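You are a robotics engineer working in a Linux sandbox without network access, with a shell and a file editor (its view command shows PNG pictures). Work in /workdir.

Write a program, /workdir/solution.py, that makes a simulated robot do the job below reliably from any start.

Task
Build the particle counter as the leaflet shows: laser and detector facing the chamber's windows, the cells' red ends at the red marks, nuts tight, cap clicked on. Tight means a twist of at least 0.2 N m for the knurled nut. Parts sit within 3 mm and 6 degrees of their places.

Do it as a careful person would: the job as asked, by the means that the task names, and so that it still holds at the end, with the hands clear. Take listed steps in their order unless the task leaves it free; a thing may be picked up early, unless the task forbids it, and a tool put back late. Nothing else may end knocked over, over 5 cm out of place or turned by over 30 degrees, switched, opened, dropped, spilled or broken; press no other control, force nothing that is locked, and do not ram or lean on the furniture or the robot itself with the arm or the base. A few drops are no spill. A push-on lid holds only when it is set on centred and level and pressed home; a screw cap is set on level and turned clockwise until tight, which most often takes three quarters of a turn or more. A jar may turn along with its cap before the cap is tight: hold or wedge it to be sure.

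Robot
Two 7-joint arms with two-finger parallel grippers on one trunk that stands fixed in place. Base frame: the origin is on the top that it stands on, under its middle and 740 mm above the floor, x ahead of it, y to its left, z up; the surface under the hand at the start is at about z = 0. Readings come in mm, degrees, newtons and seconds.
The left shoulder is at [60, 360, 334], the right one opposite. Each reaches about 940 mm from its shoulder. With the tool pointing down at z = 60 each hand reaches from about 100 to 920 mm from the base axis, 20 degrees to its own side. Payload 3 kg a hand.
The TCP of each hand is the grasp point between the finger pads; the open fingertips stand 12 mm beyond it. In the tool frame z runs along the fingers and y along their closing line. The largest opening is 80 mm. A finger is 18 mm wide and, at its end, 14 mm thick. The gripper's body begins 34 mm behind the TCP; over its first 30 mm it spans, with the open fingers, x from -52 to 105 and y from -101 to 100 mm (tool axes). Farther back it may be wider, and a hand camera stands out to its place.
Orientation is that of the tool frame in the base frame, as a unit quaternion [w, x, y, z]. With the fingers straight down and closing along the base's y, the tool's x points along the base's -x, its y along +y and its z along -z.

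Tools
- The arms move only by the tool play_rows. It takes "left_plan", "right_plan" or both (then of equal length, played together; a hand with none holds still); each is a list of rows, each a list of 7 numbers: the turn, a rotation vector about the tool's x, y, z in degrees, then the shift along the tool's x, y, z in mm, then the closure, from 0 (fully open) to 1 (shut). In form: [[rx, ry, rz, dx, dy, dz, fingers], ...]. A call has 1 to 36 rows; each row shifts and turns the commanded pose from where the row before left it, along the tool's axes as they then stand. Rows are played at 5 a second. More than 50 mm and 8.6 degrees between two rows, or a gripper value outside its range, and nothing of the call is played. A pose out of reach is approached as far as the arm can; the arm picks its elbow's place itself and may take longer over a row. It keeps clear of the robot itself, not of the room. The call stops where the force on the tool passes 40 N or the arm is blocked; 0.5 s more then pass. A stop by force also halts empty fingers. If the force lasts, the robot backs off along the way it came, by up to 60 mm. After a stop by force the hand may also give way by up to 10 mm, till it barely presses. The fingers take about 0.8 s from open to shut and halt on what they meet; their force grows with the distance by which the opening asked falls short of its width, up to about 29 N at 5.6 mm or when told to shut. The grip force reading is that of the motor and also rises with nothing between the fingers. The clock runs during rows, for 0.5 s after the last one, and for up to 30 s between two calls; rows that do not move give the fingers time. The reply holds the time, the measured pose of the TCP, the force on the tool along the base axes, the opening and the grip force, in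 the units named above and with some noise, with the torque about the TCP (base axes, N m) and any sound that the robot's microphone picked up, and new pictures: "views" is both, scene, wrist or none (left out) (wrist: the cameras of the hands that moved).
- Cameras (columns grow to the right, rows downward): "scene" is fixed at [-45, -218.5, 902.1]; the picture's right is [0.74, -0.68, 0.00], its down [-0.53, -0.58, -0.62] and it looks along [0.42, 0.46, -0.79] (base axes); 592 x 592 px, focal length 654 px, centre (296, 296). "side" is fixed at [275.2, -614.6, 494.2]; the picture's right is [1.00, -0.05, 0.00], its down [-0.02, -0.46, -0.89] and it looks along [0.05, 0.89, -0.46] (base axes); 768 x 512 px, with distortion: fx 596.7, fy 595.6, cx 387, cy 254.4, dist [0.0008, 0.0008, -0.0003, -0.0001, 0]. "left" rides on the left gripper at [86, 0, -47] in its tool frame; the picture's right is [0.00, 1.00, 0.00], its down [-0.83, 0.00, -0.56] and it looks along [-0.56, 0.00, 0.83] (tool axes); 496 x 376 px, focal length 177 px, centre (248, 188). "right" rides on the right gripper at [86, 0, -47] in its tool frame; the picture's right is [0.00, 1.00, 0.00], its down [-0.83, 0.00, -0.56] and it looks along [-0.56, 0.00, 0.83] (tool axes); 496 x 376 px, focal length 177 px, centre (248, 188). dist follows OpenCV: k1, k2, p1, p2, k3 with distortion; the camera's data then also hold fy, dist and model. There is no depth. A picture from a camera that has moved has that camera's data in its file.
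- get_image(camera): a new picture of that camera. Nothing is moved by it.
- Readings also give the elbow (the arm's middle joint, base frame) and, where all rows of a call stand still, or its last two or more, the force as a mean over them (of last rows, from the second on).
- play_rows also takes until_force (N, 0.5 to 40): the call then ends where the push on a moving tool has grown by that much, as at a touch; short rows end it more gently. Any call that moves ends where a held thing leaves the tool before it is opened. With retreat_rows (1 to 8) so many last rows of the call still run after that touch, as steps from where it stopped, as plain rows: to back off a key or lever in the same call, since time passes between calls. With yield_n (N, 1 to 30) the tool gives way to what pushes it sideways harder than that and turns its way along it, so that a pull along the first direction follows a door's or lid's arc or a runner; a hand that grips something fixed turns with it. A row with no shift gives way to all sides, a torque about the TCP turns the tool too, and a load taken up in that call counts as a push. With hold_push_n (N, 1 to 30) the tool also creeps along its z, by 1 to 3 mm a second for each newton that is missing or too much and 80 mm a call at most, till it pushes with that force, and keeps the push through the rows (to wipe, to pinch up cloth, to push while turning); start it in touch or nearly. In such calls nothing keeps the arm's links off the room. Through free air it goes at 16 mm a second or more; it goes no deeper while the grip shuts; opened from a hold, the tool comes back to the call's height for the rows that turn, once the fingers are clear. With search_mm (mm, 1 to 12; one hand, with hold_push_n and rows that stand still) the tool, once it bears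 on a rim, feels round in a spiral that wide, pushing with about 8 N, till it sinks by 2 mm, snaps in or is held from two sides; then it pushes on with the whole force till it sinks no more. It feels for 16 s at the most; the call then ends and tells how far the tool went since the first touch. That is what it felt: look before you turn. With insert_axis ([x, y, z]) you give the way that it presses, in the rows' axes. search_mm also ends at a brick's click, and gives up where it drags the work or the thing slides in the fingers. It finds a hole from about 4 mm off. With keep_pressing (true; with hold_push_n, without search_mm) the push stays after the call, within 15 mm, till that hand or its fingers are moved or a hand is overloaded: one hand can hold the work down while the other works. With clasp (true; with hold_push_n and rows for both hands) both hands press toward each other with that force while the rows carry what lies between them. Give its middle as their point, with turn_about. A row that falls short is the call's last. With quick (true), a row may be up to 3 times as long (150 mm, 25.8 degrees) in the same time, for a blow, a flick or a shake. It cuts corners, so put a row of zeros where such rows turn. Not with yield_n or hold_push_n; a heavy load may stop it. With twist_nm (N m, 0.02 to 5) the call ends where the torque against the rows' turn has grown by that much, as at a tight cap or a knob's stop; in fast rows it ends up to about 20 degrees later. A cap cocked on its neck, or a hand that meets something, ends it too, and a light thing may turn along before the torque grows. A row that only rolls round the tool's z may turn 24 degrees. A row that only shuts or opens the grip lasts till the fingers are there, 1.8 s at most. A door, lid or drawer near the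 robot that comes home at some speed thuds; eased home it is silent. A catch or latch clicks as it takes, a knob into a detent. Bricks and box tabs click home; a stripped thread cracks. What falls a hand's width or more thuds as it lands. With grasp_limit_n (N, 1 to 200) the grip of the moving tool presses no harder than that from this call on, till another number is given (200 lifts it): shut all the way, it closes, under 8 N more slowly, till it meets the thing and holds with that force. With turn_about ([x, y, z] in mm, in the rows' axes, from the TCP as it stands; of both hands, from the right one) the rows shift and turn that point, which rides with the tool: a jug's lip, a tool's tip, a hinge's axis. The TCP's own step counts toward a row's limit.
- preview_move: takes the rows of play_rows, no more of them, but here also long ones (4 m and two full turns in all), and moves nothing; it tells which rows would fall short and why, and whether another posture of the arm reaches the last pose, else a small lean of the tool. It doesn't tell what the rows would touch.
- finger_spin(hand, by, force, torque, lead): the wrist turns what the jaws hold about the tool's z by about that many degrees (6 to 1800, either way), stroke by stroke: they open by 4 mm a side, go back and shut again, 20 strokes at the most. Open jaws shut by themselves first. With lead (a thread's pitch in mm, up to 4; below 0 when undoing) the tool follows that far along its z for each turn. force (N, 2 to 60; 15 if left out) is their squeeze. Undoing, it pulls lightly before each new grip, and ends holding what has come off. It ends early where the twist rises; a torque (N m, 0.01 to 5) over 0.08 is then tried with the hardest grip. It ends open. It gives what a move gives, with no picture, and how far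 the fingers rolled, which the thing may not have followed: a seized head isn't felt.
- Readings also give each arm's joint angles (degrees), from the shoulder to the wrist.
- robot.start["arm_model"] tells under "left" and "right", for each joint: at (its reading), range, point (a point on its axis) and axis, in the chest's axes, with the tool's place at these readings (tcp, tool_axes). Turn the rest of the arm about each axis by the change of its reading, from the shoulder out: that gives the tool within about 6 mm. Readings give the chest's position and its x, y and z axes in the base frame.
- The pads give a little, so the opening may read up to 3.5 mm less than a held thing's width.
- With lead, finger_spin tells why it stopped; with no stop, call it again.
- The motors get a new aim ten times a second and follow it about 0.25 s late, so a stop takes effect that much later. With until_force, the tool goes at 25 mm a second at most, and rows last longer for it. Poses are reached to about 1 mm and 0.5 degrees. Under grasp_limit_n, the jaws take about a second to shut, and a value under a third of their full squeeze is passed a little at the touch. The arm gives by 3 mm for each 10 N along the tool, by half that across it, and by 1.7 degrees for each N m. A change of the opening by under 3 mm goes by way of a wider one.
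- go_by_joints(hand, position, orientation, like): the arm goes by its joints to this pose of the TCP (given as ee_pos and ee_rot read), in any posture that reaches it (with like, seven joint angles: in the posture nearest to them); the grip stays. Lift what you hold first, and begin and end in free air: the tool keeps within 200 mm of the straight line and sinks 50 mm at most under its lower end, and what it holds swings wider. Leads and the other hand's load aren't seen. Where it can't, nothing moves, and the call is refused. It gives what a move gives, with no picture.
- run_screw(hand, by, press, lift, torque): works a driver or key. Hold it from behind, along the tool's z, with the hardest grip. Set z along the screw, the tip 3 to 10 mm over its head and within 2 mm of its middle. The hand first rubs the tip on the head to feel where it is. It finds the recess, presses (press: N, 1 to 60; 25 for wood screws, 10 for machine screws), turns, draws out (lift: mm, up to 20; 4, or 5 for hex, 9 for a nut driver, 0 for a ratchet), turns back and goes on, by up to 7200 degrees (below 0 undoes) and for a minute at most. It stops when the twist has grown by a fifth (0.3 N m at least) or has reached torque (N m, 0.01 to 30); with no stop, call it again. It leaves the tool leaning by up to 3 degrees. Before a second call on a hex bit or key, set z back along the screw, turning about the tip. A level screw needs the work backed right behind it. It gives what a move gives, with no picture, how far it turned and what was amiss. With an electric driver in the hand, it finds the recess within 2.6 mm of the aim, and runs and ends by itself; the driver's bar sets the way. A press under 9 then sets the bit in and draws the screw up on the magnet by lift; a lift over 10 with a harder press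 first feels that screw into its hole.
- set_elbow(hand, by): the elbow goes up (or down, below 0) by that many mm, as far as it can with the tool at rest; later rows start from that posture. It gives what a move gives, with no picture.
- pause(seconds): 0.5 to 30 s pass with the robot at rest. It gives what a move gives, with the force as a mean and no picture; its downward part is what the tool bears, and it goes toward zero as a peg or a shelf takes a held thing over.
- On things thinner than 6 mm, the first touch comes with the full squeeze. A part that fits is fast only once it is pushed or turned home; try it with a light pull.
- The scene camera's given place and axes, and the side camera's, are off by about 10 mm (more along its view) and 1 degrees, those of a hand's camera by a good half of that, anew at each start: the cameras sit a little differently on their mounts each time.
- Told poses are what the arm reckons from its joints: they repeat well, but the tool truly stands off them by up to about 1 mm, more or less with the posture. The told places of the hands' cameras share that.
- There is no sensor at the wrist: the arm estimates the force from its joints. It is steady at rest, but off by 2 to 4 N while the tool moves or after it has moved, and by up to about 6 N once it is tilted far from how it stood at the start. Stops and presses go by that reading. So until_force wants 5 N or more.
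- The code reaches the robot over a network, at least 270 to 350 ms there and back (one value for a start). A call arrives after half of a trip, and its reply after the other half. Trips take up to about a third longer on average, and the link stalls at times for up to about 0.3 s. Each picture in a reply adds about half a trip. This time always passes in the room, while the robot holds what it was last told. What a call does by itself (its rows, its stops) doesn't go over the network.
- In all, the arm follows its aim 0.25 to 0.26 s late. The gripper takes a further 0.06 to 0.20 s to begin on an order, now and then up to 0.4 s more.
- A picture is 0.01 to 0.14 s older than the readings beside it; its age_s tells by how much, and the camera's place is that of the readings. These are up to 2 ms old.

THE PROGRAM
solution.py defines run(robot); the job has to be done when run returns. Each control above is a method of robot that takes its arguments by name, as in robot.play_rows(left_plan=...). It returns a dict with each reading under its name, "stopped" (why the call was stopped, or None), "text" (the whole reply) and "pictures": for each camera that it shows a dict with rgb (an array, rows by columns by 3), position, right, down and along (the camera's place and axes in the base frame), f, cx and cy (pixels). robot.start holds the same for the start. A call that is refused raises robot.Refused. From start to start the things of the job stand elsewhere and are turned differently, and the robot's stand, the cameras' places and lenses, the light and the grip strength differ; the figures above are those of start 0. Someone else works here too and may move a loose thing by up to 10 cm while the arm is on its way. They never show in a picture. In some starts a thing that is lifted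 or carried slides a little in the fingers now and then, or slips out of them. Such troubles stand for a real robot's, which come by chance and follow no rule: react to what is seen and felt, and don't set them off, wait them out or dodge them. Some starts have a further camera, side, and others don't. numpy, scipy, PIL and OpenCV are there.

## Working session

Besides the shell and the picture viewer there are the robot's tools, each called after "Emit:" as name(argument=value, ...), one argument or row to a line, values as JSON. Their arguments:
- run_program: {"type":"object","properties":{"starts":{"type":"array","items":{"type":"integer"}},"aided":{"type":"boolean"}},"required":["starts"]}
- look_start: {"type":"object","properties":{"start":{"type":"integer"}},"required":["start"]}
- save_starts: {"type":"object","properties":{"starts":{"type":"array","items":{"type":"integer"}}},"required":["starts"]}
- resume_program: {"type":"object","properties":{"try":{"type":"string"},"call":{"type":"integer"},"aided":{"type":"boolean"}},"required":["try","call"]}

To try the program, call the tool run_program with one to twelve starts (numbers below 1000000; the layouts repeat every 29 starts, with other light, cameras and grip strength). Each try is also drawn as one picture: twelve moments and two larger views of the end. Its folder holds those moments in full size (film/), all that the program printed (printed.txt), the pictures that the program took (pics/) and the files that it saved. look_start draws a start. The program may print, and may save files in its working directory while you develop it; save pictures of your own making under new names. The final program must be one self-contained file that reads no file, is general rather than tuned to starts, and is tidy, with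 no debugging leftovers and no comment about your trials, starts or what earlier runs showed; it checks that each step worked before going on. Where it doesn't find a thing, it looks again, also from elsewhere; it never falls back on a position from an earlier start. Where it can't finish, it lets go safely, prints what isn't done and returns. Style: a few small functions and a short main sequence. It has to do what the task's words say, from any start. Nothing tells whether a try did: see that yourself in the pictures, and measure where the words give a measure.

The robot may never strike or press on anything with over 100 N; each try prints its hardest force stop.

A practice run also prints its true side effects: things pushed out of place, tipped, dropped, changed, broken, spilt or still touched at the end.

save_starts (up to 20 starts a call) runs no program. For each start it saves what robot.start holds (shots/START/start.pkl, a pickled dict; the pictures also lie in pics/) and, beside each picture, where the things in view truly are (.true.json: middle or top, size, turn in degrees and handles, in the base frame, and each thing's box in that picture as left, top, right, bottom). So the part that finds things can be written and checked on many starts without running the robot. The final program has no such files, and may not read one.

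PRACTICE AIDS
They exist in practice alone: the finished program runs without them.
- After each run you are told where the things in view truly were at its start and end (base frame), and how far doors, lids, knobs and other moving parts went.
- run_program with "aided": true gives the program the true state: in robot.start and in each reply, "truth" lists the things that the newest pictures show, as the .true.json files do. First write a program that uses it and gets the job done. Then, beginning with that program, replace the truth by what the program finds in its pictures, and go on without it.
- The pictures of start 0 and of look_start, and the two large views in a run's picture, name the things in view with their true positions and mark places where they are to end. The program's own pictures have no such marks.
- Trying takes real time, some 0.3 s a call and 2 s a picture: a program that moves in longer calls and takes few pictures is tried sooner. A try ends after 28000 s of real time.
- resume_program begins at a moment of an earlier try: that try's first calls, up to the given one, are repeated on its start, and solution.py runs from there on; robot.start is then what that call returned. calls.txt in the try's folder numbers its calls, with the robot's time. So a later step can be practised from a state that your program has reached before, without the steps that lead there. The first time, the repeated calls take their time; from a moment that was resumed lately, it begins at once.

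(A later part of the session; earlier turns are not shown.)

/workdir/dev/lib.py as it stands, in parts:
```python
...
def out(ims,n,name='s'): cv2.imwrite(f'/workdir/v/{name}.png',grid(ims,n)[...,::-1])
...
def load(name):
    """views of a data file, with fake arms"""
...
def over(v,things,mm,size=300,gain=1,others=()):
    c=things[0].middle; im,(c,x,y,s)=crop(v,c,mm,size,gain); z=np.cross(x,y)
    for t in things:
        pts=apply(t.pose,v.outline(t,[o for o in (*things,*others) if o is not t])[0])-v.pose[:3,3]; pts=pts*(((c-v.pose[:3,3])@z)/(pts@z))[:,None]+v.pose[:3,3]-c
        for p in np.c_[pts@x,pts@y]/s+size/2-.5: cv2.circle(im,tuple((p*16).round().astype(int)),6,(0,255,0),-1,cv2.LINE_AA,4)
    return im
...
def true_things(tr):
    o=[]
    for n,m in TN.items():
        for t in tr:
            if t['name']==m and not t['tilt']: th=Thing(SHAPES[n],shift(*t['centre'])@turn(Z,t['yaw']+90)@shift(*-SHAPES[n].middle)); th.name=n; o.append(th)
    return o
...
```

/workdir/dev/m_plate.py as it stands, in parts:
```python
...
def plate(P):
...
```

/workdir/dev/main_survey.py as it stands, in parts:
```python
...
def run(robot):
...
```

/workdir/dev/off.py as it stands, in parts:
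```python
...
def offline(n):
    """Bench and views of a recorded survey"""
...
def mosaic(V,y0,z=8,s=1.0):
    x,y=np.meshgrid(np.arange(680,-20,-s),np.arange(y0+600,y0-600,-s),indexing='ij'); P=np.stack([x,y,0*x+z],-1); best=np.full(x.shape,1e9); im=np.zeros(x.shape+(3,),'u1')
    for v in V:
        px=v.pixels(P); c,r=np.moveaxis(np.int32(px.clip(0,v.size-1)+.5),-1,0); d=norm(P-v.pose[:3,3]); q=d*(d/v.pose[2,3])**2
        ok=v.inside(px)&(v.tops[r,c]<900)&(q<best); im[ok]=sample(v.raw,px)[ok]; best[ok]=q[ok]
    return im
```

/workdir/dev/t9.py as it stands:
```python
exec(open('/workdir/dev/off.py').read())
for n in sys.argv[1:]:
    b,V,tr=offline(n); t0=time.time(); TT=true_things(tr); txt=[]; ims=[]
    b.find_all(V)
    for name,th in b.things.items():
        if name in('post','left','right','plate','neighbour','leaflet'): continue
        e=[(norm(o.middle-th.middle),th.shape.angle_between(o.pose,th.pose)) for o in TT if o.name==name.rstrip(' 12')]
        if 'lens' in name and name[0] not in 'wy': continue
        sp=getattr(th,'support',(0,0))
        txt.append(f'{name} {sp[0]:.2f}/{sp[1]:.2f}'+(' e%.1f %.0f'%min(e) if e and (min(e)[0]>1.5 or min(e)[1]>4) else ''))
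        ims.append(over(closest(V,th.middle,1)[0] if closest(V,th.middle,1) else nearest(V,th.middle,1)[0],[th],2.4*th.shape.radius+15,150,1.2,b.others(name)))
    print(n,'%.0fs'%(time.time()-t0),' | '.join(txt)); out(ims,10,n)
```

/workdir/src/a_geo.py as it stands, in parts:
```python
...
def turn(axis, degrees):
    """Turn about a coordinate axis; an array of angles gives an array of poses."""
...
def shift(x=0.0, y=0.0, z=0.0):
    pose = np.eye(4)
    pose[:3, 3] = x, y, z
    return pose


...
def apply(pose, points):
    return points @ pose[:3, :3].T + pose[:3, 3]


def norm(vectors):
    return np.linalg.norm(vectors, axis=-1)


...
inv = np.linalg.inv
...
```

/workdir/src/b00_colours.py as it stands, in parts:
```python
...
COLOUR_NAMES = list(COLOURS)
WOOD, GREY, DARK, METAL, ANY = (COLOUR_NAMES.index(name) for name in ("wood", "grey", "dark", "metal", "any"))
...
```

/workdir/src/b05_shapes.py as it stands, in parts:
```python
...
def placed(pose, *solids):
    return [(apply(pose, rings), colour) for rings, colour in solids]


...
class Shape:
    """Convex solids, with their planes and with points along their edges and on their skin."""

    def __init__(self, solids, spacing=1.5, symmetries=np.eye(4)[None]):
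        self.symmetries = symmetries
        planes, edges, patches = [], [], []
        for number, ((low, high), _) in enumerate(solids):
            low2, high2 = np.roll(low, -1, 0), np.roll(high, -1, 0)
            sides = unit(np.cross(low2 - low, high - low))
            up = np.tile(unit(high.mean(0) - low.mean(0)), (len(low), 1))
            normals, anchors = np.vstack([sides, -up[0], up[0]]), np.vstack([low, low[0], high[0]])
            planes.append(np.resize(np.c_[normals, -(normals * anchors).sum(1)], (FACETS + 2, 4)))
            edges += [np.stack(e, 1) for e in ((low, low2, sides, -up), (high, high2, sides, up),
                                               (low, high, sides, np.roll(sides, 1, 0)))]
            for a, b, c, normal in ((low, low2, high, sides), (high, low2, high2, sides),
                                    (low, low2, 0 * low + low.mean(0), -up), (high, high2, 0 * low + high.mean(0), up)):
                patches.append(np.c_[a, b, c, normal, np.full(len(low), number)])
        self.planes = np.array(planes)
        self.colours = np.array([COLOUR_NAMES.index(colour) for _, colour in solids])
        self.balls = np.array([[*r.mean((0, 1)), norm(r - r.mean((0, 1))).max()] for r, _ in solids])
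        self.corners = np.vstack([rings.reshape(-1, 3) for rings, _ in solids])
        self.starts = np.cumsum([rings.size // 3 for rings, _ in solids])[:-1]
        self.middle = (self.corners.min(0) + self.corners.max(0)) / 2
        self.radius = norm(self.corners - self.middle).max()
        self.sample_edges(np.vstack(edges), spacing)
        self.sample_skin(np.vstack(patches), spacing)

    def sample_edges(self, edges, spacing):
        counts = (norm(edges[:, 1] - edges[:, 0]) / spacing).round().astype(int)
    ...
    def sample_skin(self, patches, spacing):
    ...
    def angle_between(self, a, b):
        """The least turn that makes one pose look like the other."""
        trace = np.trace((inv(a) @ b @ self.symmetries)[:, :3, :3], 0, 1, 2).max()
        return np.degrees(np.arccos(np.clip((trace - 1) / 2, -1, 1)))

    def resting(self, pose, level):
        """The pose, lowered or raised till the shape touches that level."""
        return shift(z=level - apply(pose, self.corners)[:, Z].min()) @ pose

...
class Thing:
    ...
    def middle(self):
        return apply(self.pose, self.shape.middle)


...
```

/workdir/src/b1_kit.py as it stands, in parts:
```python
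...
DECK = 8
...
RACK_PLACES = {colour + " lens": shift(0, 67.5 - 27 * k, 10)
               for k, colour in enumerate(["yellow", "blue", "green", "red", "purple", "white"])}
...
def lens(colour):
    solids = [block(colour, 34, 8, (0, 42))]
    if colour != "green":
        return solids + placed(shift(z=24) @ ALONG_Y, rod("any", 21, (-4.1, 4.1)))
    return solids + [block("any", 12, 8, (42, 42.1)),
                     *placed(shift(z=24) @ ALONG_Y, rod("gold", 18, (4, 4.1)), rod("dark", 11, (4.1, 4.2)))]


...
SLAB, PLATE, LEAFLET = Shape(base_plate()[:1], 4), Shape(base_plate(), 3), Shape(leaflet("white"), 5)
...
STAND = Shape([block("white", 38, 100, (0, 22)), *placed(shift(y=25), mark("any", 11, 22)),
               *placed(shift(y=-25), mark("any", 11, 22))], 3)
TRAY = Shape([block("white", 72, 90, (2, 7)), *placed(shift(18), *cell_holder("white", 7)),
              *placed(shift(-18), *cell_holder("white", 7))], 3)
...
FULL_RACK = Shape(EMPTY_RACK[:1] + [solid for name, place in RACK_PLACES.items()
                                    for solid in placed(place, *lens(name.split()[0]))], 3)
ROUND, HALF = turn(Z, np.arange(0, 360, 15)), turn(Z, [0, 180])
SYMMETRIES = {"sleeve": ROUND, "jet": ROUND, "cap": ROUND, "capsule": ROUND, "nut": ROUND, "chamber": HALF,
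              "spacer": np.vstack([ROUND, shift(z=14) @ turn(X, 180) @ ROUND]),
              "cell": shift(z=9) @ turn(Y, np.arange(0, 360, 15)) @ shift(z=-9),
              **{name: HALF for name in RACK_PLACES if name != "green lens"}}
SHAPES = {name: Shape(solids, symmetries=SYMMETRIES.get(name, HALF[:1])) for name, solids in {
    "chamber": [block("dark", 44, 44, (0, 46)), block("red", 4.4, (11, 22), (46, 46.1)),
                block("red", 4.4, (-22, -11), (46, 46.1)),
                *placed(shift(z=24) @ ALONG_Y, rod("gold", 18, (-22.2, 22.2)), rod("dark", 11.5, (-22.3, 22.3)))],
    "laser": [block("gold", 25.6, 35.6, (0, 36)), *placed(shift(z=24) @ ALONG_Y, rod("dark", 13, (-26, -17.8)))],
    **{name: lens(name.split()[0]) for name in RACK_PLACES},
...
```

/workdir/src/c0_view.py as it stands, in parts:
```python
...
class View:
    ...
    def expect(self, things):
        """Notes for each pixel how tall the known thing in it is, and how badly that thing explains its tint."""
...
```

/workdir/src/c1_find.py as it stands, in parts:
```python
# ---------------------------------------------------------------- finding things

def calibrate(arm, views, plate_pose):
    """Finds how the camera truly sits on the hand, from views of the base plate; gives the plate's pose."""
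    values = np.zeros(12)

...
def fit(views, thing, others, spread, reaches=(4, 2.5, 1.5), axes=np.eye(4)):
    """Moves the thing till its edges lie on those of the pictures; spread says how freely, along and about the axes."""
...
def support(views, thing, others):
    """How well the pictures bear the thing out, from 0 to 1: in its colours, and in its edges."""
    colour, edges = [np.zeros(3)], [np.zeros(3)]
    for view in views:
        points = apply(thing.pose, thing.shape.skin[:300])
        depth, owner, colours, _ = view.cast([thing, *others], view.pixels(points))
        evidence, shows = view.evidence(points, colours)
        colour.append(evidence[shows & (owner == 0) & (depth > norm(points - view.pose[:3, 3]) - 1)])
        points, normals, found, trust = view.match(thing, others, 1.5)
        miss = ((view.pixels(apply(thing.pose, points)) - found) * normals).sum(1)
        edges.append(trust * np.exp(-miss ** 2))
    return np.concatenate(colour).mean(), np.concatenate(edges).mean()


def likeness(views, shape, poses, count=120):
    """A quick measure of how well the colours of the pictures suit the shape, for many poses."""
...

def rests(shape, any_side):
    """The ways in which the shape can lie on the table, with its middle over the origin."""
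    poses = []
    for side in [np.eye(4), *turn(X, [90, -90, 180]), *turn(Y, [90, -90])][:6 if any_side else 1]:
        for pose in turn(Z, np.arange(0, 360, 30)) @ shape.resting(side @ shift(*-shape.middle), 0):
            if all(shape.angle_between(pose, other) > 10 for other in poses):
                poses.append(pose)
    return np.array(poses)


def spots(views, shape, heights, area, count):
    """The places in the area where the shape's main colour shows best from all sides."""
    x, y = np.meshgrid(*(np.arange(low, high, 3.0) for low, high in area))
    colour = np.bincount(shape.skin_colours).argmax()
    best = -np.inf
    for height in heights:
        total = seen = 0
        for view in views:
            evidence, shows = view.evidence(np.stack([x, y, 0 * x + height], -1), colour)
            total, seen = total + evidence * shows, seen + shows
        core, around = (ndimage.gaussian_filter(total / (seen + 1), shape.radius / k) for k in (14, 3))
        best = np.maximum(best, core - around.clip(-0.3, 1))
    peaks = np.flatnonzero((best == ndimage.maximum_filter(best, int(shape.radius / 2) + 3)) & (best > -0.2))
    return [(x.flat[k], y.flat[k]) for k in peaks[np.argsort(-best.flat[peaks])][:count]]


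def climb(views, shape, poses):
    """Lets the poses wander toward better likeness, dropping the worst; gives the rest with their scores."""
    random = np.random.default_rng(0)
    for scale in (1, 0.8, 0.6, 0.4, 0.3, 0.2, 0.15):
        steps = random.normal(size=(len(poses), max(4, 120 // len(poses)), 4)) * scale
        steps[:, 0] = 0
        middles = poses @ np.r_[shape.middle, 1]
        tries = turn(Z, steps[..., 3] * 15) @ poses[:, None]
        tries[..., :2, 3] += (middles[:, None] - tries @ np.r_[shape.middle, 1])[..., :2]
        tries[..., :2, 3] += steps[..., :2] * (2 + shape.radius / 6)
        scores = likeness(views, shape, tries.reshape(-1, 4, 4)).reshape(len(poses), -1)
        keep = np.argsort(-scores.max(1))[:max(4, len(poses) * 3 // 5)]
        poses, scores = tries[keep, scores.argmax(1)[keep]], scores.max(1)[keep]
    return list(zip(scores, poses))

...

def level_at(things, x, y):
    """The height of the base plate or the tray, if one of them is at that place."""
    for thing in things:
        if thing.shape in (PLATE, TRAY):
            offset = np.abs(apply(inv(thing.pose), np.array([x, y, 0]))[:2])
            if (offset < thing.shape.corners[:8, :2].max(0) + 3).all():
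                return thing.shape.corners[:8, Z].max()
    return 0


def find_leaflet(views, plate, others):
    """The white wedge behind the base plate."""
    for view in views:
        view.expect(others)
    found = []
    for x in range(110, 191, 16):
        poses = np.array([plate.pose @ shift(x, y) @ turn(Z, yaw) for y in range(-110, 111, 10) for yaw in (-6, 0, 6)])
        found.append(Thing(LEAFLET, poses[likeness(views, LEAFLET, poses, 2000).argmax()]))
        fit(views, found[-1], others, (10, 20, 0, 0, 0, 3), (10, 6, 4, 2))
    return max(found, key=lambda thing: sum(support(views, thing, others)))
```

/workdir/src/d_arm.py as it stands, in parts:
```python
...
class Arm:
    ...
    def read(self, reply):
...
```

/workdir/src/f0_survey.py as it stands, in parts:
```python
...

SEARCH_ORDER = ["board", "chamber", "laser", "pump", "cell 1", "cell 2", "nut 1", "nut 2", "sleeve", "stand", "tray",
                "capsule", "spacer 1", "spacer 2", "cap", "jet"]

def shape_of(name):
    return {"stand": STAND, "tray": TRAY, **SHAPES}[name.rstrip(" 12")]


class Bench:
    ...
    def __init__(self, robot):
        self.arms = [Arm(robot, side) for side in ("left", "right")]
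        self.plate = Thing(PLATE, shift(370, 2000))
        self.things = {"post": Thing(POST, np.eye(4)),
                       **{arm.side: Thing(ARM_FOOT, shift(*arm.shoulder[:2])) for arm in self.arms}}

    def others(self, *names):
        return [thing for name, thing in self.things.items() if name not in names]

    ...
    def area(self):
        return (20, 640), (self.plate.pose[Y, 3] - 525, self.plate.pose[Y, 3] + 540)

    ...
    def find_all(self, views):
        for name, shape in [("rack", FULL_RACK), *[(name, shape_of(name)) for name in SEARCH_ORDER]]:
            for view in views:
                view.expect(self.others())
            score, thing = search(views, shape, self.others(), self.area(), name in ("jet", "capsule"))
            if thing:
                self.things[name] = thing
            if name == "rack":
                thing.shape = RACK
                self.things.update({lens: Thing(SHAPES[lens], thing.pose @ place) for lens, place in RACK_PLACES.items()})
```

View /workdir/v/s.png

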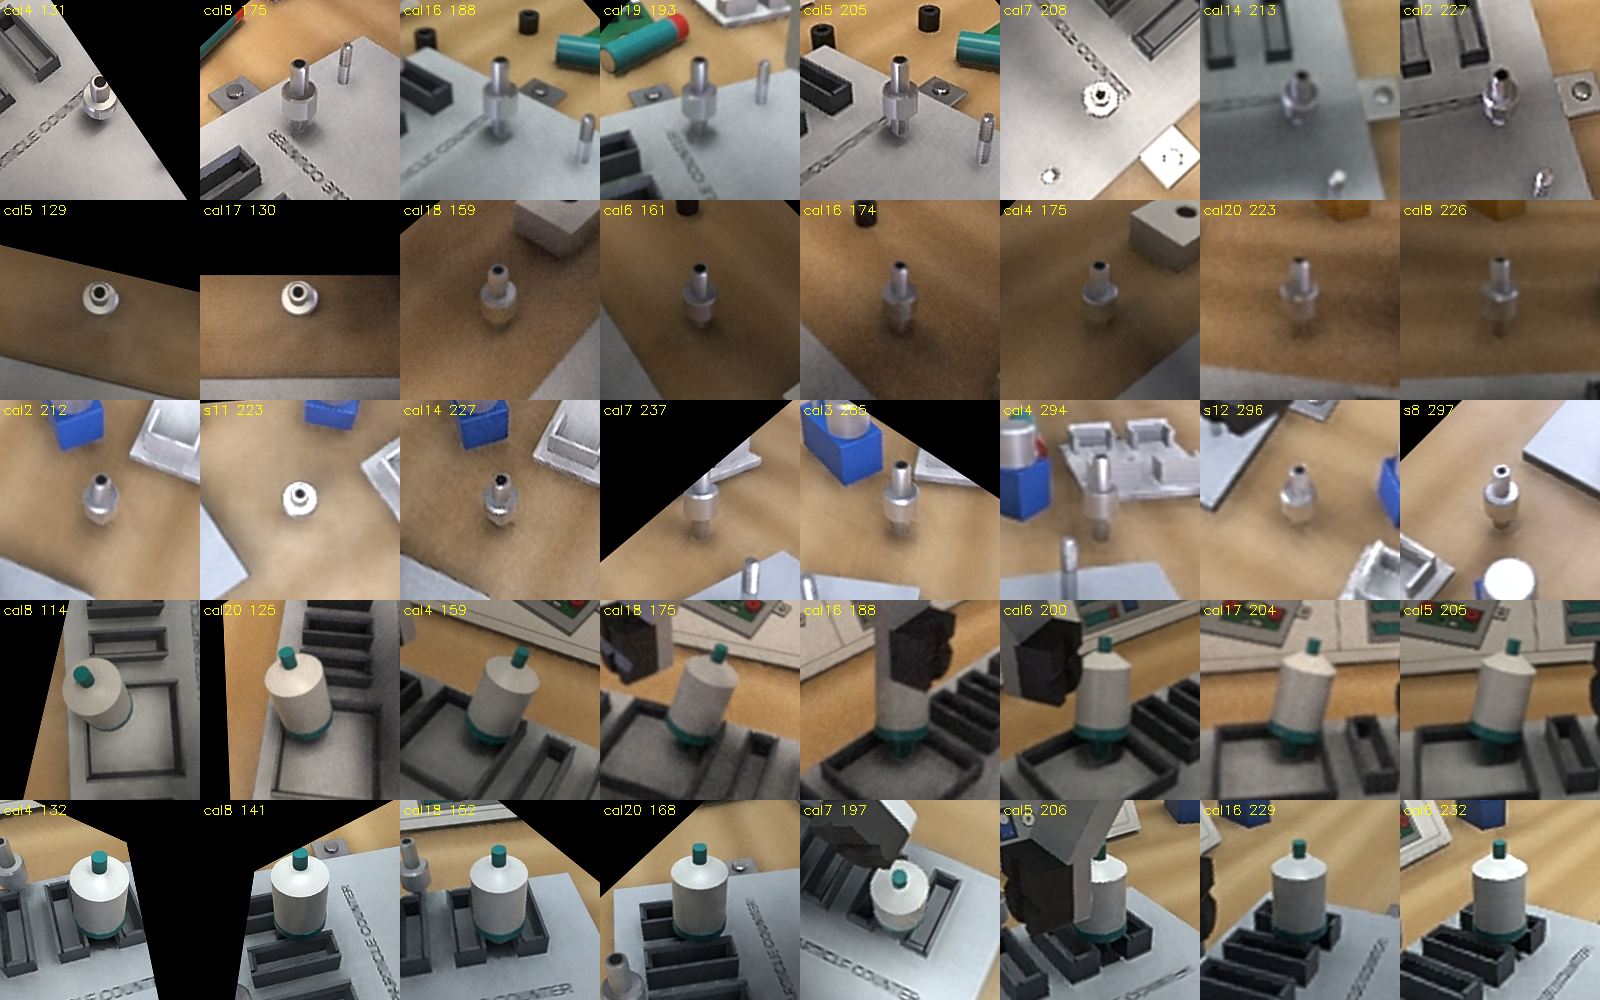

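```bash
cd /workdir; python - <<'E'
import json,glob
Z={'laser module':18,'scattering chamber':23,'sheath sleeve':12,'sample jet':20,'exhaust capsule':28,'air pump':22,'battery cell':9,'spacer sleeve':7}
for n in range(29):
    tr={}
    for f in glob.glob(f'shots/{n}/**/*.true.json',recursive=True):
        j=json.load(open(f)); j=j if isinstance(j,list) else j.get('things')
        for t in j: tr[t['name'],tuple(t['centre'])]=t
    o=[f"{t['name'].split()[-1]}{[int(c) for c in t['centre']]}t{t['tilt']}" for t in tr.values() if t['name'] in Z and (t['centre'][2]!=Z[t['name']] or t['tilt'] and t['name']!='battery cell')]
    print(n,len(tr),' '.join(o))
E
```

```text
0 16 jet[341, 254, 28]t0 cell[294, -32, 16]t0
1 16 jet[367, 132, 28]t0
2 16 capsule[355, 14, 36]t0
3 16 
4 16 jet[334, 369, 28]t0
5 16 cell[228, -300, 16]t0
6 16 capsule[376, -13, 36]t0
7 16 jet[338, 24, 28]t0
8 16 capsule[241, 399, 12]t91
9 16 
10 16 jet[397, 119, 28]t0 cell[295, -175, 14]t166 cell[101, -200, 16]t0
11 16 cell[347, 19, 16]t0
12 16 jet[349, 45, 29]t0
13 16 jet[490, -22, 8]t90 cell[226, -285, 16]t0
14 16 
15 16 jet[390, 27, 28]t0 cell[283, -215, 16]t0
16 16 jet[402, -77, 28]t0 capsule[454, 84, 36]t0
17 16 jet[449, -110, 28]t0 capsule[413, -148, 37]t0
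18 16 
19 16 capsule[453, -57, 36]t0 cell[302, -274, 16]t0
20 16 capsule[325, -151, 36]t0
21 16 capsule[381, 263, 36]t0 cell[332, 41, 16]t0
22 16 jet[322, 17, 28]t0 capsule[443, 174, 36]t0 cell[342, -210, 16]t0
23 16 cell[292, -174, 16]t0
24 16 cell[325, -326, 13]t8
25 16 cell[315, -300, 16]t0
26 16 
27 16 jet[360, 93, 28]t0 capsule[340, -42, 36]t0
28 16 capsule[436, -76, 35]t20
```

```bash
cd /workdir; python - <<'E'
s=open('src/c1_find.py').read()
a=s.index('def rests('); b=s.index('def level_at')
s=s[:a]+'''def rests(shape, any_side):
    """The ways in which the shape can lie on the table, with its middle over the origin."""
    poses = []
    for side in [np.eye(4), *turn(X, [90, -90, 180]), *turn(Y, [90, -90])][:6 if any_side else 1]:
        for pose in turn(Z, np.arange(0, 360, 30)) @ shape.resting(side @ shift(*-shape.middle), 0):
            if all(shape.angle_between(pose, other) > 10 for other in poses):
                poses.append(pose)
    return np.array(poses)


def spots(views, colour, size, heights, area, count):
    """The places in the area where a patch of that colour and size shows best from all sides."""
    step = min(3.0, size / 3)
    x, y = np.meshgrid(*(np.arange(low, high, step) for low, high in area))
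    best = -np.inf
    for height in heights:
        total = seen = 0
        for view in views:
            evidence, shows = view.evidence(np.stack([x, y, 0 * x + height], -1), colour)
            weight = shows / (np.hypot(x - view.pose[X, 3], y - view.pose[Y, 3]) ** 2 + view.pose[Z, 3] ** 2)
            total, seen = total + evidence * weight, seen + weight
        core, around = (ndimage.gaussian_filter(total / (seen + 1e-5), size / step / k) for k in (8, 1.5))
        best = np.maximum(best, core - around.clip(-0.3, 1))
    peaks = np.flatnonzero((best == ndimage.maximum_filter(best, int((size + 9) / step))) & (best > -0.2))
    return [(x.flat[k], y.flat[k]) for k in peaks[np.argsort(-best.flat[peaks])][:count]]


def climb(views, shape, poses, loose=False):
    """Lets the poses wander toward better likeness, dropping the worst; gives the rest with their scores."""
    random, stride = np.random.default_rng(0), 2 + shape.radius / 6
    for scale in (1, 0.8, 0.6, 0.4, 0.3, 0.2, 0.15):
        steps = random.normal(size=(len(poses), max(4, 120 // len(poses)), 6)) * scale
        steps *= (stride, stride, 3 * loose, 10 * loose, 10 * loose, 15)
        steps[:, 0] = 0
        middles = poses @ np.r_[shape.middle, 1]
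        tries = turn(X, steps[..., 3]) @ turn(Y, steps[..., 4]) @ turn(Z, steps[..., 5]) @ poses[:, None]
        tries[..., :3, 3] += (middles[:, None] - tries @ np.r_[shape.middle, 1])[..., :3] + steps[..., :3]
        scores = likeness(views, shape, tries.reshape(-1, 4, 4)).reshape(len(poses), -1)
        keep = np.argsort(-scores.max(1))[:max(4, len(poses) * 3 // 5)]
        poses, scores = tries[keep, scores.argmax(1)[keep]], scores.max(1)[keep]
    return list(zip(scores, poses))


def closest(views, point, count=6):
    """The nearest views in which the point is not hidden."""
    return sorted((view for view in views if view.evidence(np.asarray(point) + (0, 0, 15), WOOD)[1]),
                  key=lambda view: norm(view.pose[:3, 3] - point))[:count]


def fitted(views, shape, pose, others, spread=LEVEL):
    """A thing that is fitted to the pictures from that pose on, with its score."""
    thing = Thing(shape, pose)
    fit(views, thing, others, spread)
    thing.score = support(views, thing, others)
    return thing


def best_of(things):
    """The best supported thing; upright ones are likelier."""
    return max(things, key=lambda thing: thing.score + 0.03 * (thing.pose[Z, Z] > 0.9), default=None)


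def polish(views, thing, others):
    """Tries whether the thing faces another way, or leans on something."""
    shape, pivot = thing.shape, shift(*thing.middle)
    turned = [pose for pose in pivot @ turn(Z, [90, 180, 270]) @ inv(pivot) @ thing.pose
              if shape.angle_between(pose, thing.pose) > 30]
    thing = best_of(fitted(views, shape, pose, others) for pose in [thing.pose, *turned])
    if len(views) < 2:
        return thing
    starts = [thing.pose, climb(views, shape, thing.pose[None], loose=True)[0][1]]
    leaning = best_of(fitted(views, shape, pose, others, (5, 5, 5, 10, 10, 10)) for pose in starts)
    return leaning if leaning.score > thing.score + 0.04 else thing


def search(views, shape, others, area, any_side=True):
    """The likeliest places of the shape in the area, the best first; the views must expect the others."""
    ways, found = rests(shape, any_side), []
    for colour, point, size in shape.clues:
        clues = ways @ np.r_[point, 1]
        heights = {round(height / 4) * 4 + level for height in clues[:, Z] for level in (0, DECK)}
        for x, y in spots(views, COLOUR_NAMES.index(colour), size, heights, area, 5):
            near = closest(views, (x, y, 15))
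            starts = np.array([shift(x - clue[X], y - clue[Y], level) @ way
                               for level in {0, level_at(others, x, y)} for way, clue in zip(ways, clues)])
            guesses = climb(near, shape, starts)
            upright = [guess for guess in guesses if guess[1][Z, Z] > 0.9][:1]
            found.append((guesses[0][0], near, {id(pose): pose for _, pose in guesses[:1] + upright}.values()))
    found.sort(key=lambda entry: -entry[0])
    things = [best_of(fitted(near, shape, pose, others) for pose in poses)
              for likeness_, near, poses in found if likeness_ > found[0][0] - 0.5]
    things.sort(key=lambda thing: -thing.score)
    return [polish(closest(views, thing.middle), thing, others) for thing in things[:1]] + things[1:]


'''+s[b:]
s=s.replace('''    """How well the pictures bear the thing out, from 0 to 1: in its colours, and in its edges."""''','''    """How well the pictures bear the thing out in its colours and its edges, from 0 to 1."""''')
s=s.replace("return np.concatenate(colour).mean(), np.concatenate(edges).mean()","thing.support = np.concatenate(colour).mean(), np.concatenate(edges).mean()\n    return 0.3 * np.concatenate(colour).mean() + 0.7 * np.concatenate(edges).mean()")
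s=s.replace("key=lambda thing: sum(support(views, thing, others)))","key=lambda thing: support(views, thing, others))")
s=s.replace("# ---------------------------------------------------------------- finding things\n","# ---------------------------------------------------------------- finding things\n\nLEVEL = (5, 5, 0, 0, 0, 10)\n\n")
open('src/c1_find.py','w').write(s)
s=open('src/b05_shapes.py').read()
s=s.replace('''        self.sample_skin(np.vstack(patches), spacing)
''','''        self.sample_skin(np.vstack(patches), spacing)
        self.clues = [(COLOUR_NAMES[np.bincount(self.skin_colours).argmax()], self.middle, self.radius), *clues]
''').replace("symmetries=np.eye(4)[None]):","symmetries=np.eye(4)[None], clues=()):")
open('src/b05_shapes.py','w').write(s)
s=open('src/b1_kit.py').read()
s=s.replace('''for solid in placed(place, *lens(name.split()[0]))], 3)''','''for solid in placed(place, *lens(name.split()[0]))], 3,
                  clues=[(name.split()[0], apply(RACK_PLACES[name], np.array([0, 0, 38])), 12) for name in ("purple lens", "green lens")])''')
s=s.replace('SHAPES = {name: Shape(solids, symmetries=SYMMETRIES.get(name, HALF[:1])) for','CLUES = {"jet": [("dark", (0, 0, 40), 4.5)], "capsule": [("teal", (0, 0, 53), 7)]}\nSHAPES = {name: Shape(solids, 1.5, SYMMETRIES.get(name, HALF[:1]), CLUES.get(name, ())) for')
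open('src/b1_kit.py','w').write(s)
s=open('src/f0_survey.py').read()
s=s.replace('''            score, thing = search(views, shape, self.others(), self.area(), name in ("jet", "capsule"))
            if thing:
                self.things[name] = thing
''','''            thing, *self.spare[name] = search(views, shape, self.others(), self.area(), name in ("jet", "capsule"))
            self.things[name] = thing
''').replace("        self.plate = Thing(PLATE, shift(370, 2000))","        self.plate, self.spare = Thing(PLATE, shift(370, 2000)), {}")
s=s.replace('''["board", "chamber", "laser", "pump", "cell 1", "cell 2", "nut 1", "nut 2", "sleeve", "stand", "tray",
                "capsule",''','''["board", "chamber", "laser", "pump", "nut 1", "nut 2", "sleeve", "stand", "tray", "cell 1", "cell 2",
                "capsule",''')
open('src/f0_survey.py','w').write(s)
s=open('dev/t9.py').read()
s=s.replace("txt.append(f'{name} {sp[0]:.2f}/{sp[1]:.2f}'","far=[o.score for o in b.spare.get(name,[]) if norm(o.middle-th.middle)>15 and name[-1]!='1']\n        txt.append(f'{name[:4]} {getattr(th,\"score\",0)*100:.0f}({max(far,default=0)*100:.0f})'+('' if abs(th.pose[2,2])>.9999 else ' T%.0f'%np.degrees(np.arccos(th.pose[2,2])))")
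open('dev/t9.py','w').write(s)
E
(python dev/t9.py E8 E10 E28 E3 & python dev/t9.py E1 E17 E13; wait)
```

```text
E1 46s rack 54(13) | yell 0(0) | whit 0(0) | boar 55(13) | cham 43(12) | lase 53(2) | pump 61(21) | nut  60(0) | nut  61(0) | slee 60(0) | stan 65(25) T2 | tray 50(0) | cell 71(0) | cell 72(0) e261.8 114 | caps 60(0) | spac 68(0) | spac 70(0) | cap 71(0) | jet 0(25) e209.5 180
E17 48s rack 57(24) | yell 0(0) | whit 0(0) | boar 60(15) | cham 63(16) | lase 65(0) | pump 63(21) | nut  59(0) | nut  61(0) | slee 59(0) e0.7 6 | stan 72(27) T2 | tray 54(0) T1 | cell 81(0) | cell 80(0) | caps 55(9) e0.4 7 | spac 73(0) e0.6 6 | spac 66(19) | cap 85(0) | jet 49(40)
E13 48s rack 56(10) | yell 0(0) | whit 0(0) | boar 57(13) | cham 56(0) | lase 55(0) | pump 60(20) | nut  54(0) | nut  47(13) | slee 47(0) e0.6 7 | stan 65(25) T2 | tray 41(0) | cell 71(0) | cell 61(0) | caps 62(0) | spac 62(0) T5 e1.2 5 | spac 54(0) | cap 66(0) | jet 0(42) T90
E8 48s rack 59(25) | yell 0(0) | whit 0(0) | boar 52(15) | cham 49(16) | lase 65(0) T1 | pump 65(21) | nut  61(0) | nut  57(0) | slee 57(0) | stan 69(25) T3 | tray 48(0) | cell 70(0) | cell 66(0) | caps 61(0) T90 | spac 70(0) T2 e0.8 8 | spac 65(14) T5 e1.6 7 | cap 62(0) | jet 42(42) e0.2 5
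E10 46s rack 4(5) | yell 0(0) e548.3 7 | whit 0(0) e545.9 7 | boar 56(15) | cham 44(14) e3.5 0 | lase 48(6) e2.2 0 | pump 61(15) | nut  62(0) | nut  53(0) | slee 44(33) | stan 71(15) T2 | tray 0(20) | cell 0(0) e7.3 1 | cell 0(46) | caps 52(32) T1 e2.5 6 | spac 63(0) | spac 57(0) | cap 70(0) | jet 43(29)
E28 54s rack 55(26) | yell 0(0) | whit 0(0) | boar 55(15) | cham 47(15) | lase 64(0) | pump 60(21) | nut  59(0) | nut  54(0) | slee 0(34) e255.6 1 | stan 71(25) T2 | tray 54(0) T1 | cell 73(0) | cell 71(0) | caps 61(0) T19 | spac 66(0) T5 e1.2 7 | spac 51(11) | cap 81(25) | jet 0(38) T90 e356.2 90
E3 45s rack 59(7) | yell 0(0) | whit 0(0) | boar 61(14) | cham 53(0) | lase 58(3) | pump 63(21) | nut  56(0) | nut  58(0) | slee 59(0) e0.6 4 | stan 55(30) | tray 47(0) | cell 75(0) | cell 71(0) | caps 50(1) e1.6 7 | spac 62(0) | spac 63(25) | cap 79(0) | jet 40(30) e0.9 6
```

```bash
cd /workdir; cat > dev/t11.py <<'E'
exec(open('/workdir/dev/off.py').read())
b,V,tr=offline('E10')
for v in V: v.expect(b.others())
for sh in (FULL_RACK,TRAY,SHAPES['cell']):
    R=search(V,sh,b.others(),b.area(),False)
    print([(t.middle.round(),round(t.score,2),len(closest(V,t.middle))) for t in R])
print([t for t in tr if t['name']=='battery cell'])
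cv2.imwrite('/workdir/v/s.png',mosaic(V,b.plate.pose[1,3])[...,::-1])
E
python dev/t11.py
```

```text
[(array([  76., -238.,   25.]), np.float64(0.04), 5), (array([273., 212.,  25.]), np.float64(0.05), 6), (array([135., 381.,  25.]), np.float64(0.04), 2), (array([134., 390.,  25.]), np.float64(0.04), 1), (array([117., 430.,  25.]), np.float64(0.01), 0), (array([156., 402.,  25.]), np.float64(0.0), 3), (array([180., 137.,  25.]), np.float64(-0.01), 6), (array([154., 414.,  25.]), np.float64(-0.01), 4), (array([181., 410.,  25.]), np.float64(-0.05), 4), (array([130., 406.,  25.]), np.float64(-0.05), 1), (array([178., 408.,  25.]), np.float64(-0.06), 4), (array([201., 130.,  25.]), np.float64(-0.07), 6), (array([132., 201.,  25.]), np.float64(-0.11), 5), (array([132., 201.,  25.]), np.float64(-0.11), 5)]
[(array([  83., -196.,    9.]), np.float64(0.42), 6), (array([  84., -195.,   10.]), np.float64(0.42), 6), (array([154., 111.,   9.]), np.float64(0.29), 6), (array([169., 106.,  10.]), np.float64(0.2), 6), (array([287., 227.,  10.]), np.float64(0.2), 6)]
[(array([ 100., -201.,   15.]), np.float64(0.6), 6), (array([ 297., -179.,    9.]), np.float64(0.46), 6), (array([  95., -202.,    9.]), np.float64(0.41), 6), (array([ 319., -258.,    9.]), np.float64(0.17), 6), (array([ 313., -285.,    9.]), np.float64(0.16), 6)]
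[{'name': 'battery cell', 'centre': [295.0, -175.0, 14.0], 'size': [65.0, 18.0, 18.0], 'yaw': 100.0, 'tilt': 166, 'foot_top_z': [-2.0, 29.0]}, {'name': 'battery cell', 'centre': [101.0, -200.0, 16.0], 'size': [65.0, 18.0, 18.0], 'yaw': 74.0, 'tilt': 0, 'foot_top_z': [7.0, 25.0]}]
```

View /workdir/v/s.png

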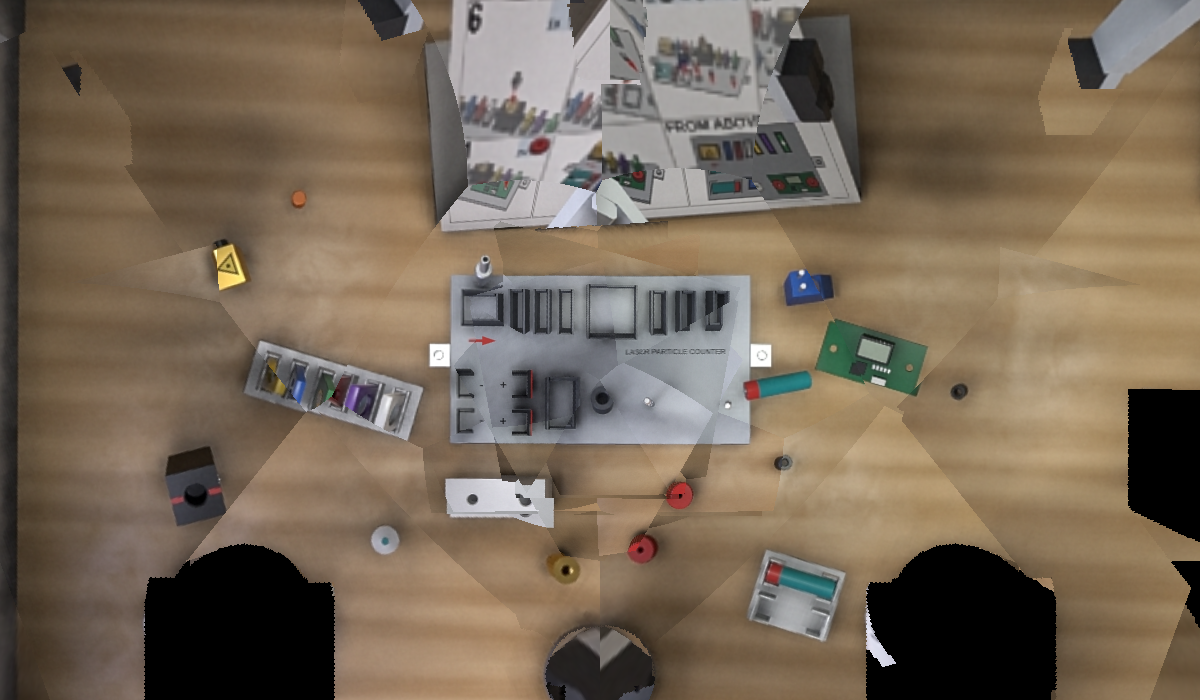

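```bash
cd /workdir; python - <<'E'
s=open('src/c1_find.py').read()
s=s.replace("turn(Z, np.arange(0, 360, 30)) @ shape.resting","turn(Z, np.arange(0, 360, 30 if shape.radius < 80 else 10)) @ shape.resting").replace("shape.angle_between(pose, other) > 10 for other in poses","shape.angle_between(pose, other) > 9 for other in poses")
s=s.replace("ndimage.gaussian_filter(total / (seen + 1e-5), size / step / k)","ndimage.gaussian_filter((total - 3e-6) / (seen + 6e-6), size / step / k)")
s=s.replace("random, stride = np.random.default_rng(0), 2 + shape.radius / 6","random, stride = np.random.default_rng(0), min(2 + shape.radius / 6, 7)").replace("10 * loose, 10 * loose, 15)","10 * loose, 10 * loose, min(15, 500 / shape.radius))")
s=s.replace("colour, edges = [np.zeros(3)], [np.zeros(3)]","colour, edges = [np.zeros(10)], [np.zeros(10)]")
open('src/c1_find.py','w').write(s)
E
cat > dev/t11.py <<'E'
exec(open('/workdir/dev/off.py').read())
b,V,tr=offline('E28')
import cProfile,pstats
cProfile.run('b.find_all(V)','/tmp/p'); pstats.Stats('/tmp/p').sort_stats('cumtime').print_stats(18)
E
python dev/t11.py | grep -E "src|seconds" | cut -c1-130 & python dev/t9.py E10 E1; wait
```

```text
         6947226 function calls (6933314 primitive calls) in 51.820 seconds
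        1    0.030    0.030   51.820   51.820 /workdir/src/f0_survey.py:73(find_all)
       17    0.011    0.001   46.244    2.720 /workdir/src/c1_find.py:165(search)
    10192    8.685    0.001   22.674    0.002 /workdir/src/c0_view.py:52(evidence)
       21    1.703    0.081   17.396    0.828 /workdir/src/c1_find.py:100(spots)
       94    0.000    0.000   17.135    0.182 /workdir/src/c1_find.py:147(best_of)
      138    0.003    0.000   17.132    0.124 /workdir/src/c1_find.py:139(fitted)
     3164    0.866    0.000   13.261    0.004 /workdir/src/c0_view.py:77(match)
      138    0.023    0.000   12.486    0.090 /workdir/src/c1_find.py:47(fit)
      122    0.117    0.001   11.295    0.093 /workdir/src/c1_find.py:117(climb)
      854    0.729    0.001   11.060    0.013 /workdir/src/c1_find.py:78(likeness)
       17    0.001    0.000   10.493    0.617 /workdir/src/c1_find.py:152(polish)
     3164    0.663    0.000   10.220    0.003 /workdir/src/c0_view.py:59(outline)
     3955    0.027    0.000    9.751    0.002 /workdir/src/c0_view.py:32(cast)
     3955    1.206    0.000    9.196    0.002 /workdir/src/b05_shapes.py:117(cast)
E10 47s rack 4(4) | yell 0(0) e543.8 7 | whit 0(0) e545.0 7 | boar 56(15) | cham 44(13) e3.5 0 | lase 48(5) e2.2 0 | pump 60(15) | nut  61(0) | nut  52(0) | slee 44(30) | stan 70(36) T2 | tray 15(12) | cell 0(0) e9.4 1 | cell 0(46) e7.5 1 | caps 52(20) T1 e2.5 6 | spac 62(0) | spac 56(14) | cap 68(0) | jet 42(34)
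E1 49s rack 54(1) | yell 0(0) | whit 0(0) | boar 55(14) | cham 43(12) | lase 53(2) | pump 60(21) | nut  59(0) | nut  60(0) | slee 59(0) | stan 60(26) T1 | tray 49(0) | cell 71(0) | cell 71(0) e261.8 114 | caps 60(0) | spac 66(0) | spac 68(41) | cap 69(0) | jet 38(21) T95 e279.7 95
```

```bash
cd /workdir; cat > dev/t11.py <<'E'
exec(open('/workdir/dev/off.py').read())
b,V,tr=offline('E10'); TT=true_things(tr)
for v in V: v.expect(b.others())
L={t.name:t for t in TT}
rack=Thing(FULL_RACK,L['green lens'].pose@inv(RACK_PLACES['green lens'])); near=closest(V,rack.middle)
print([v.name for v in near],likeness(near,FULL_RACK,rack.pose[None]),likeness(near,FULL_RACK,(rack.pose@turn(Z,180))[None]),rack.middle,L['purple lens'].middle)
for c,p,s in FULL_RACK.clues: print(c,spots(V,COLOUR_NAMES.index(c),s,{p[2]},b.area(),5))
ims=[]
for t in [rack,L['chamber'],L['laser']]:
    near=closest(V,t.middle); ims+=[over(v,[t],t.shape.radius*2.5,250,1.2) for v in near]
    for v in near:
        f=fitted([v],t.shape,t.pose,[]); print(v.name,(f.middle-t.middle)[:2].round(1),round(f.score,2),end=' | ')
    print()
out(ims,6)
E
python dev/t11.py
```

```text
['cal19', 's21', 's24', 'cal14', 'cal3', 's25'] [0.35] [0.17] [289.02 265.99  27.  ] [278. 227.  31.]
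white [(np.float64(188.0), np.float64(92.90660925962482)), (np.float64(272.0), np.float64(200.90660925962482)), (np.float64(83.0), np.float64(-198.09339074037518)), (np.float64(203.0), np.float64(413.9066092596248)), (np.float64(143.0), np.float64(215.90660925962482))]
purple [(np.float64(227.0), np.float64(389.9066092596248)), (np.float64(188.0), np.float64(419.9066092596248)), (np.float64(221.0), np.float64(425.9066092596248)), (np.float64(194.0), np.float64(386.9066092596248)), (np.float64(152.0), np.float64(218.90660925962482))]
green [(np.float64(140.0), np.float64(215.90660925962482)), (np.float64(227.0), np.float64(389.9066092596248)), (np.float64(188.0), np.float64(419.9066092596248)), (np.float64(221.0), np.float64(425.9066092596248)), (np.float64(194.0), np.float64(386.9066092596248))]
cal19 [1.7 0.4] 0.58 | s21 [-0.2  1.1] 0.49 | s24 [3.4 1. ] 0.56 | cal14 [1.7 0.3] 0.63 | cal3 [ 1.1 -0.4] 0.63 | s25 [2.1 0.7] 0.58 | 
s22 [0.2 2.6] 0.68 | s25 [2.2 2.7] 0.6 | s23 [2.  4.5] 0.54 | first0 [0.4 3.6] 0.41 | 
s21 [-0.   1.1] 0.52 | s22 [0.4 1.7] 0.65 | s23 [1.7 4.1] 0.33 | cal19 [2.4 1.4] 0.71 | s25 [3.2 1.5] 0.68 | cal14 [2.  0.4] 0.7 | 
```

View /workdir/v/s.png

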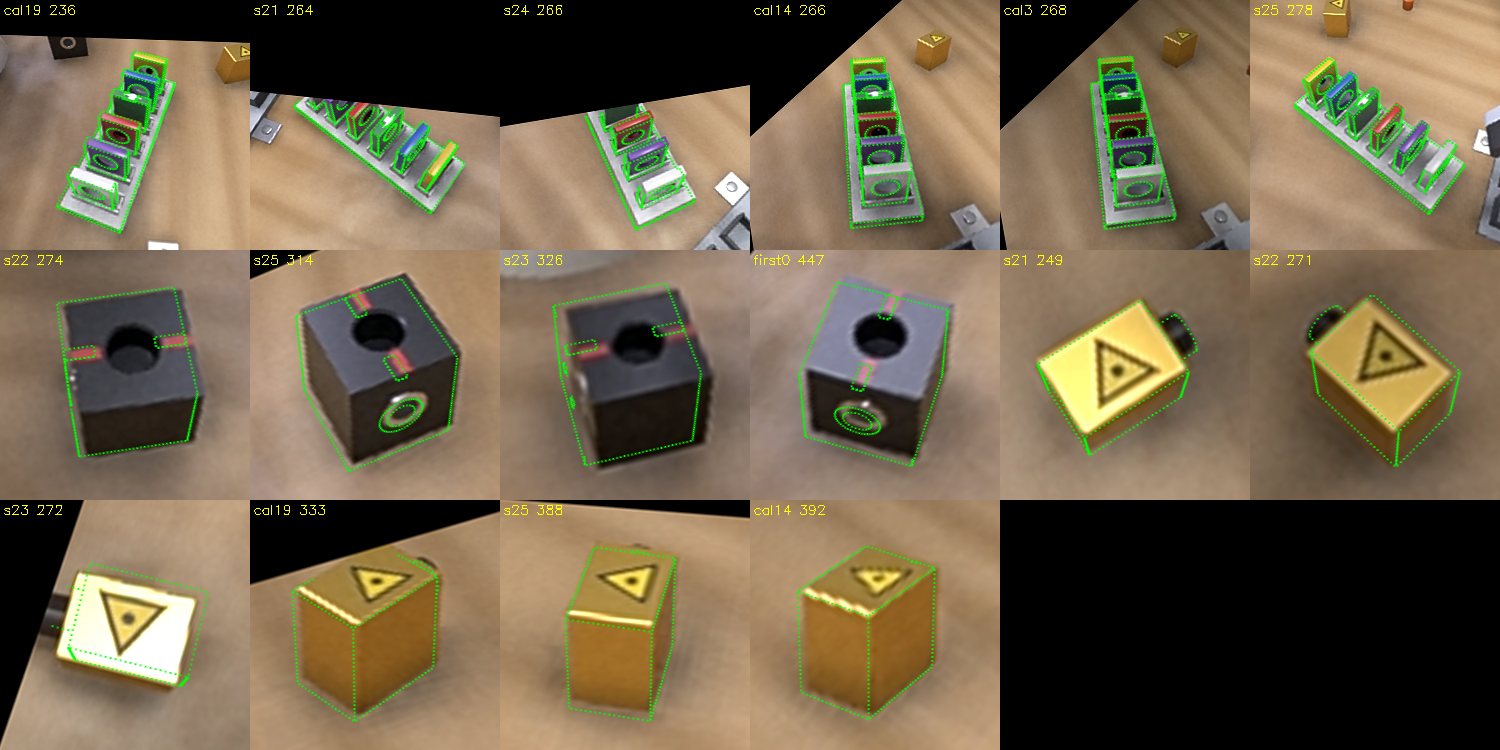

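```bash
cd /workdir; python - <<'E'
import pickle
for n in range(32):
    s=pickle.load(open(f'shots/{n}/start.pkl','rb'))
    print(n,[(round(s['pictures'][h]['f'],1),s['pictures'][h]['cx'],s['pictures'][h]['cy'],s['pictures'][h].get('dist'),s['pictures'][h]['rgb'].shape[:2]) for h in('left','right')]) if n in(0,1,10,17) or any('dist' in s['pictures'][h] for h in('left','right')) else None
print(s['pictures']['left'].keys())
E
```

```text
0 [(176.6, 248.0, 188.0, None, (376, 496)), (176.6, 248.0, 188.0, None, (376, 496))]
1 [(176.6, 248.0, 188.0, None, (376, 496)), (176.6, 248.0, 188.0, None, (376, 496))]
10 [(176.6, 248.0, 188.0, None, (376, 496)), (176.6, 248.0, 188.0, None, (376, 496))]
17 [(176.6, 248.0, 188.0, None, (376, 496)), (176.6, 248.0, 188.0, None, (376, 496))]
dict_keys(['position', 'right', 'down', 'along', 'f', 'cx', 'cy', 'age_s', 'rgb'])
```

```bash
cd /workdir; python - <<'E'
s=open('src/b1_kit.py').read()
s=s.replace('''clues=[(name.split()[0], apply(RACK_PLACES[name], np.array([0, 0, 38])), 12) for name in ("purple lens", "green lens")])''','''clues=[(colour, RACK_PLACES[colour + " lens"][:3, 3] + (0, 0, 36), 20) for colour in ("blue", "green", "red")])''')
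open('src/b1_kit.py','w').write(s)
s=open('src/f0_survey.py').read()
s=s.replace('''["board", "chamber", "laser", "pump", "nut 1", "nut 2", "sleeve", "stand", "tray", "cell 1", "cell 2",''','''["board", "chamber", "pump", "nut 1", "nut 2", "rack", "laser", "sleeve", "stand", "tray", "cell 1", "cell 2",''').replace('{"stand": STAND,','{"rack": FULL_RACK, "stand": STAND,')
s=s.replace('''        for name, shape in [("rack", FULL_RACK), *[(name, shape_of(name)) for name in SEARCH_ORDER]]:
''','''        for name in SEARCH_ORDER:
            shape = shape_of(name)
''')
open('src/f0_survey.py','w').write(s)
E
cat > dev/t11.py <<'E'
exec(open('/workdir/dev/off.py').read())
for n in sys.argv[1:]:
    b,V,tr=offline(n); b.find_all(V); pickle.dump({k:t.pose for k,t in b.things.items()},open(f'/workdir/dev/{n}_things.pkl','wb'))
    c=np.array([t['centre'] for t in tr if t['name']=='sample jet'][0]); sh=SHAPES['jet']
    for v in V: v.expect(b.others('jet'))
    o=[]
    for col,size,H in [('metal',21,{8,16,20,28}),('metal',21,{25,33}),('dark',4.5,{40,48}),('dark',7,{40,48}),('dark',4.5,{4,8,12,40,48})]:
        S=np.array(spots(V,COLOUR_NAMES.index(col),size,H,b.area(),30)); d=norm(S-c[:2]); o.append((int(d.argmin()),round(d.min(),1)))
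    print(n,o,b.things['rack'].score.round(2),b.things['jet'].score.round(2),norm(b.things['jet'].middle-c).round(1))
E
(python dev/t11.py E8 E10 E28 E3 & python dev/t11.py E1 E17 E13; wait)
```

```text
E1 [(11, np.float64(11.5)), (0, np.float64(5.4)), (0, np.float64(0.9)), (0, np.float64(1.4)), (7, np.float64(0.9))] 0.54 0.38 279.7
E17 [(0, np.float64(4.0)), (0, np.float64(3.0)), (0, np.float64(1.9)), (0, np.float64(0.4)), (2, np.float64(1.9))] 0.56 0.49 0.6
E13 [(0, np.float64(1.7)), (5, np.float64(11.9)), (3, np.float64(27.9)), (14, np.float64(26.5)), (20, np.float64(92.6))] 0.55 0.44 0.5
E8 [(0, np.float64(0.2)), (0, np.float64(0.2)), (0, np.float64(0.2)), (0, np.float64(1.3)), (13, np.float64(0.2))] 0.59 0.42 0.2
E10 [(2, np.float64(4.1)), (0, np.float64(4.1)), (0, np.float64(0.8)), (0, np.float64(1.0)), (14, np.float64(0.8))] 0.56 0.42 0.3
E28 [(0, np.float64(1.2)), (0, np.float64(1.2)), (1, np.float64(1.5)), (0, np.float64(0.2)), (7, np.float64(1.5))] 0.54 0.38 0.5
E3 [(0, np.float64(2.6)), (0, np.float64(2.6)), (0, np.float64(1.2)), (0, np.float64(1.2)), (14, np.float64(121.0))] 0.58 0.39 0.9
```

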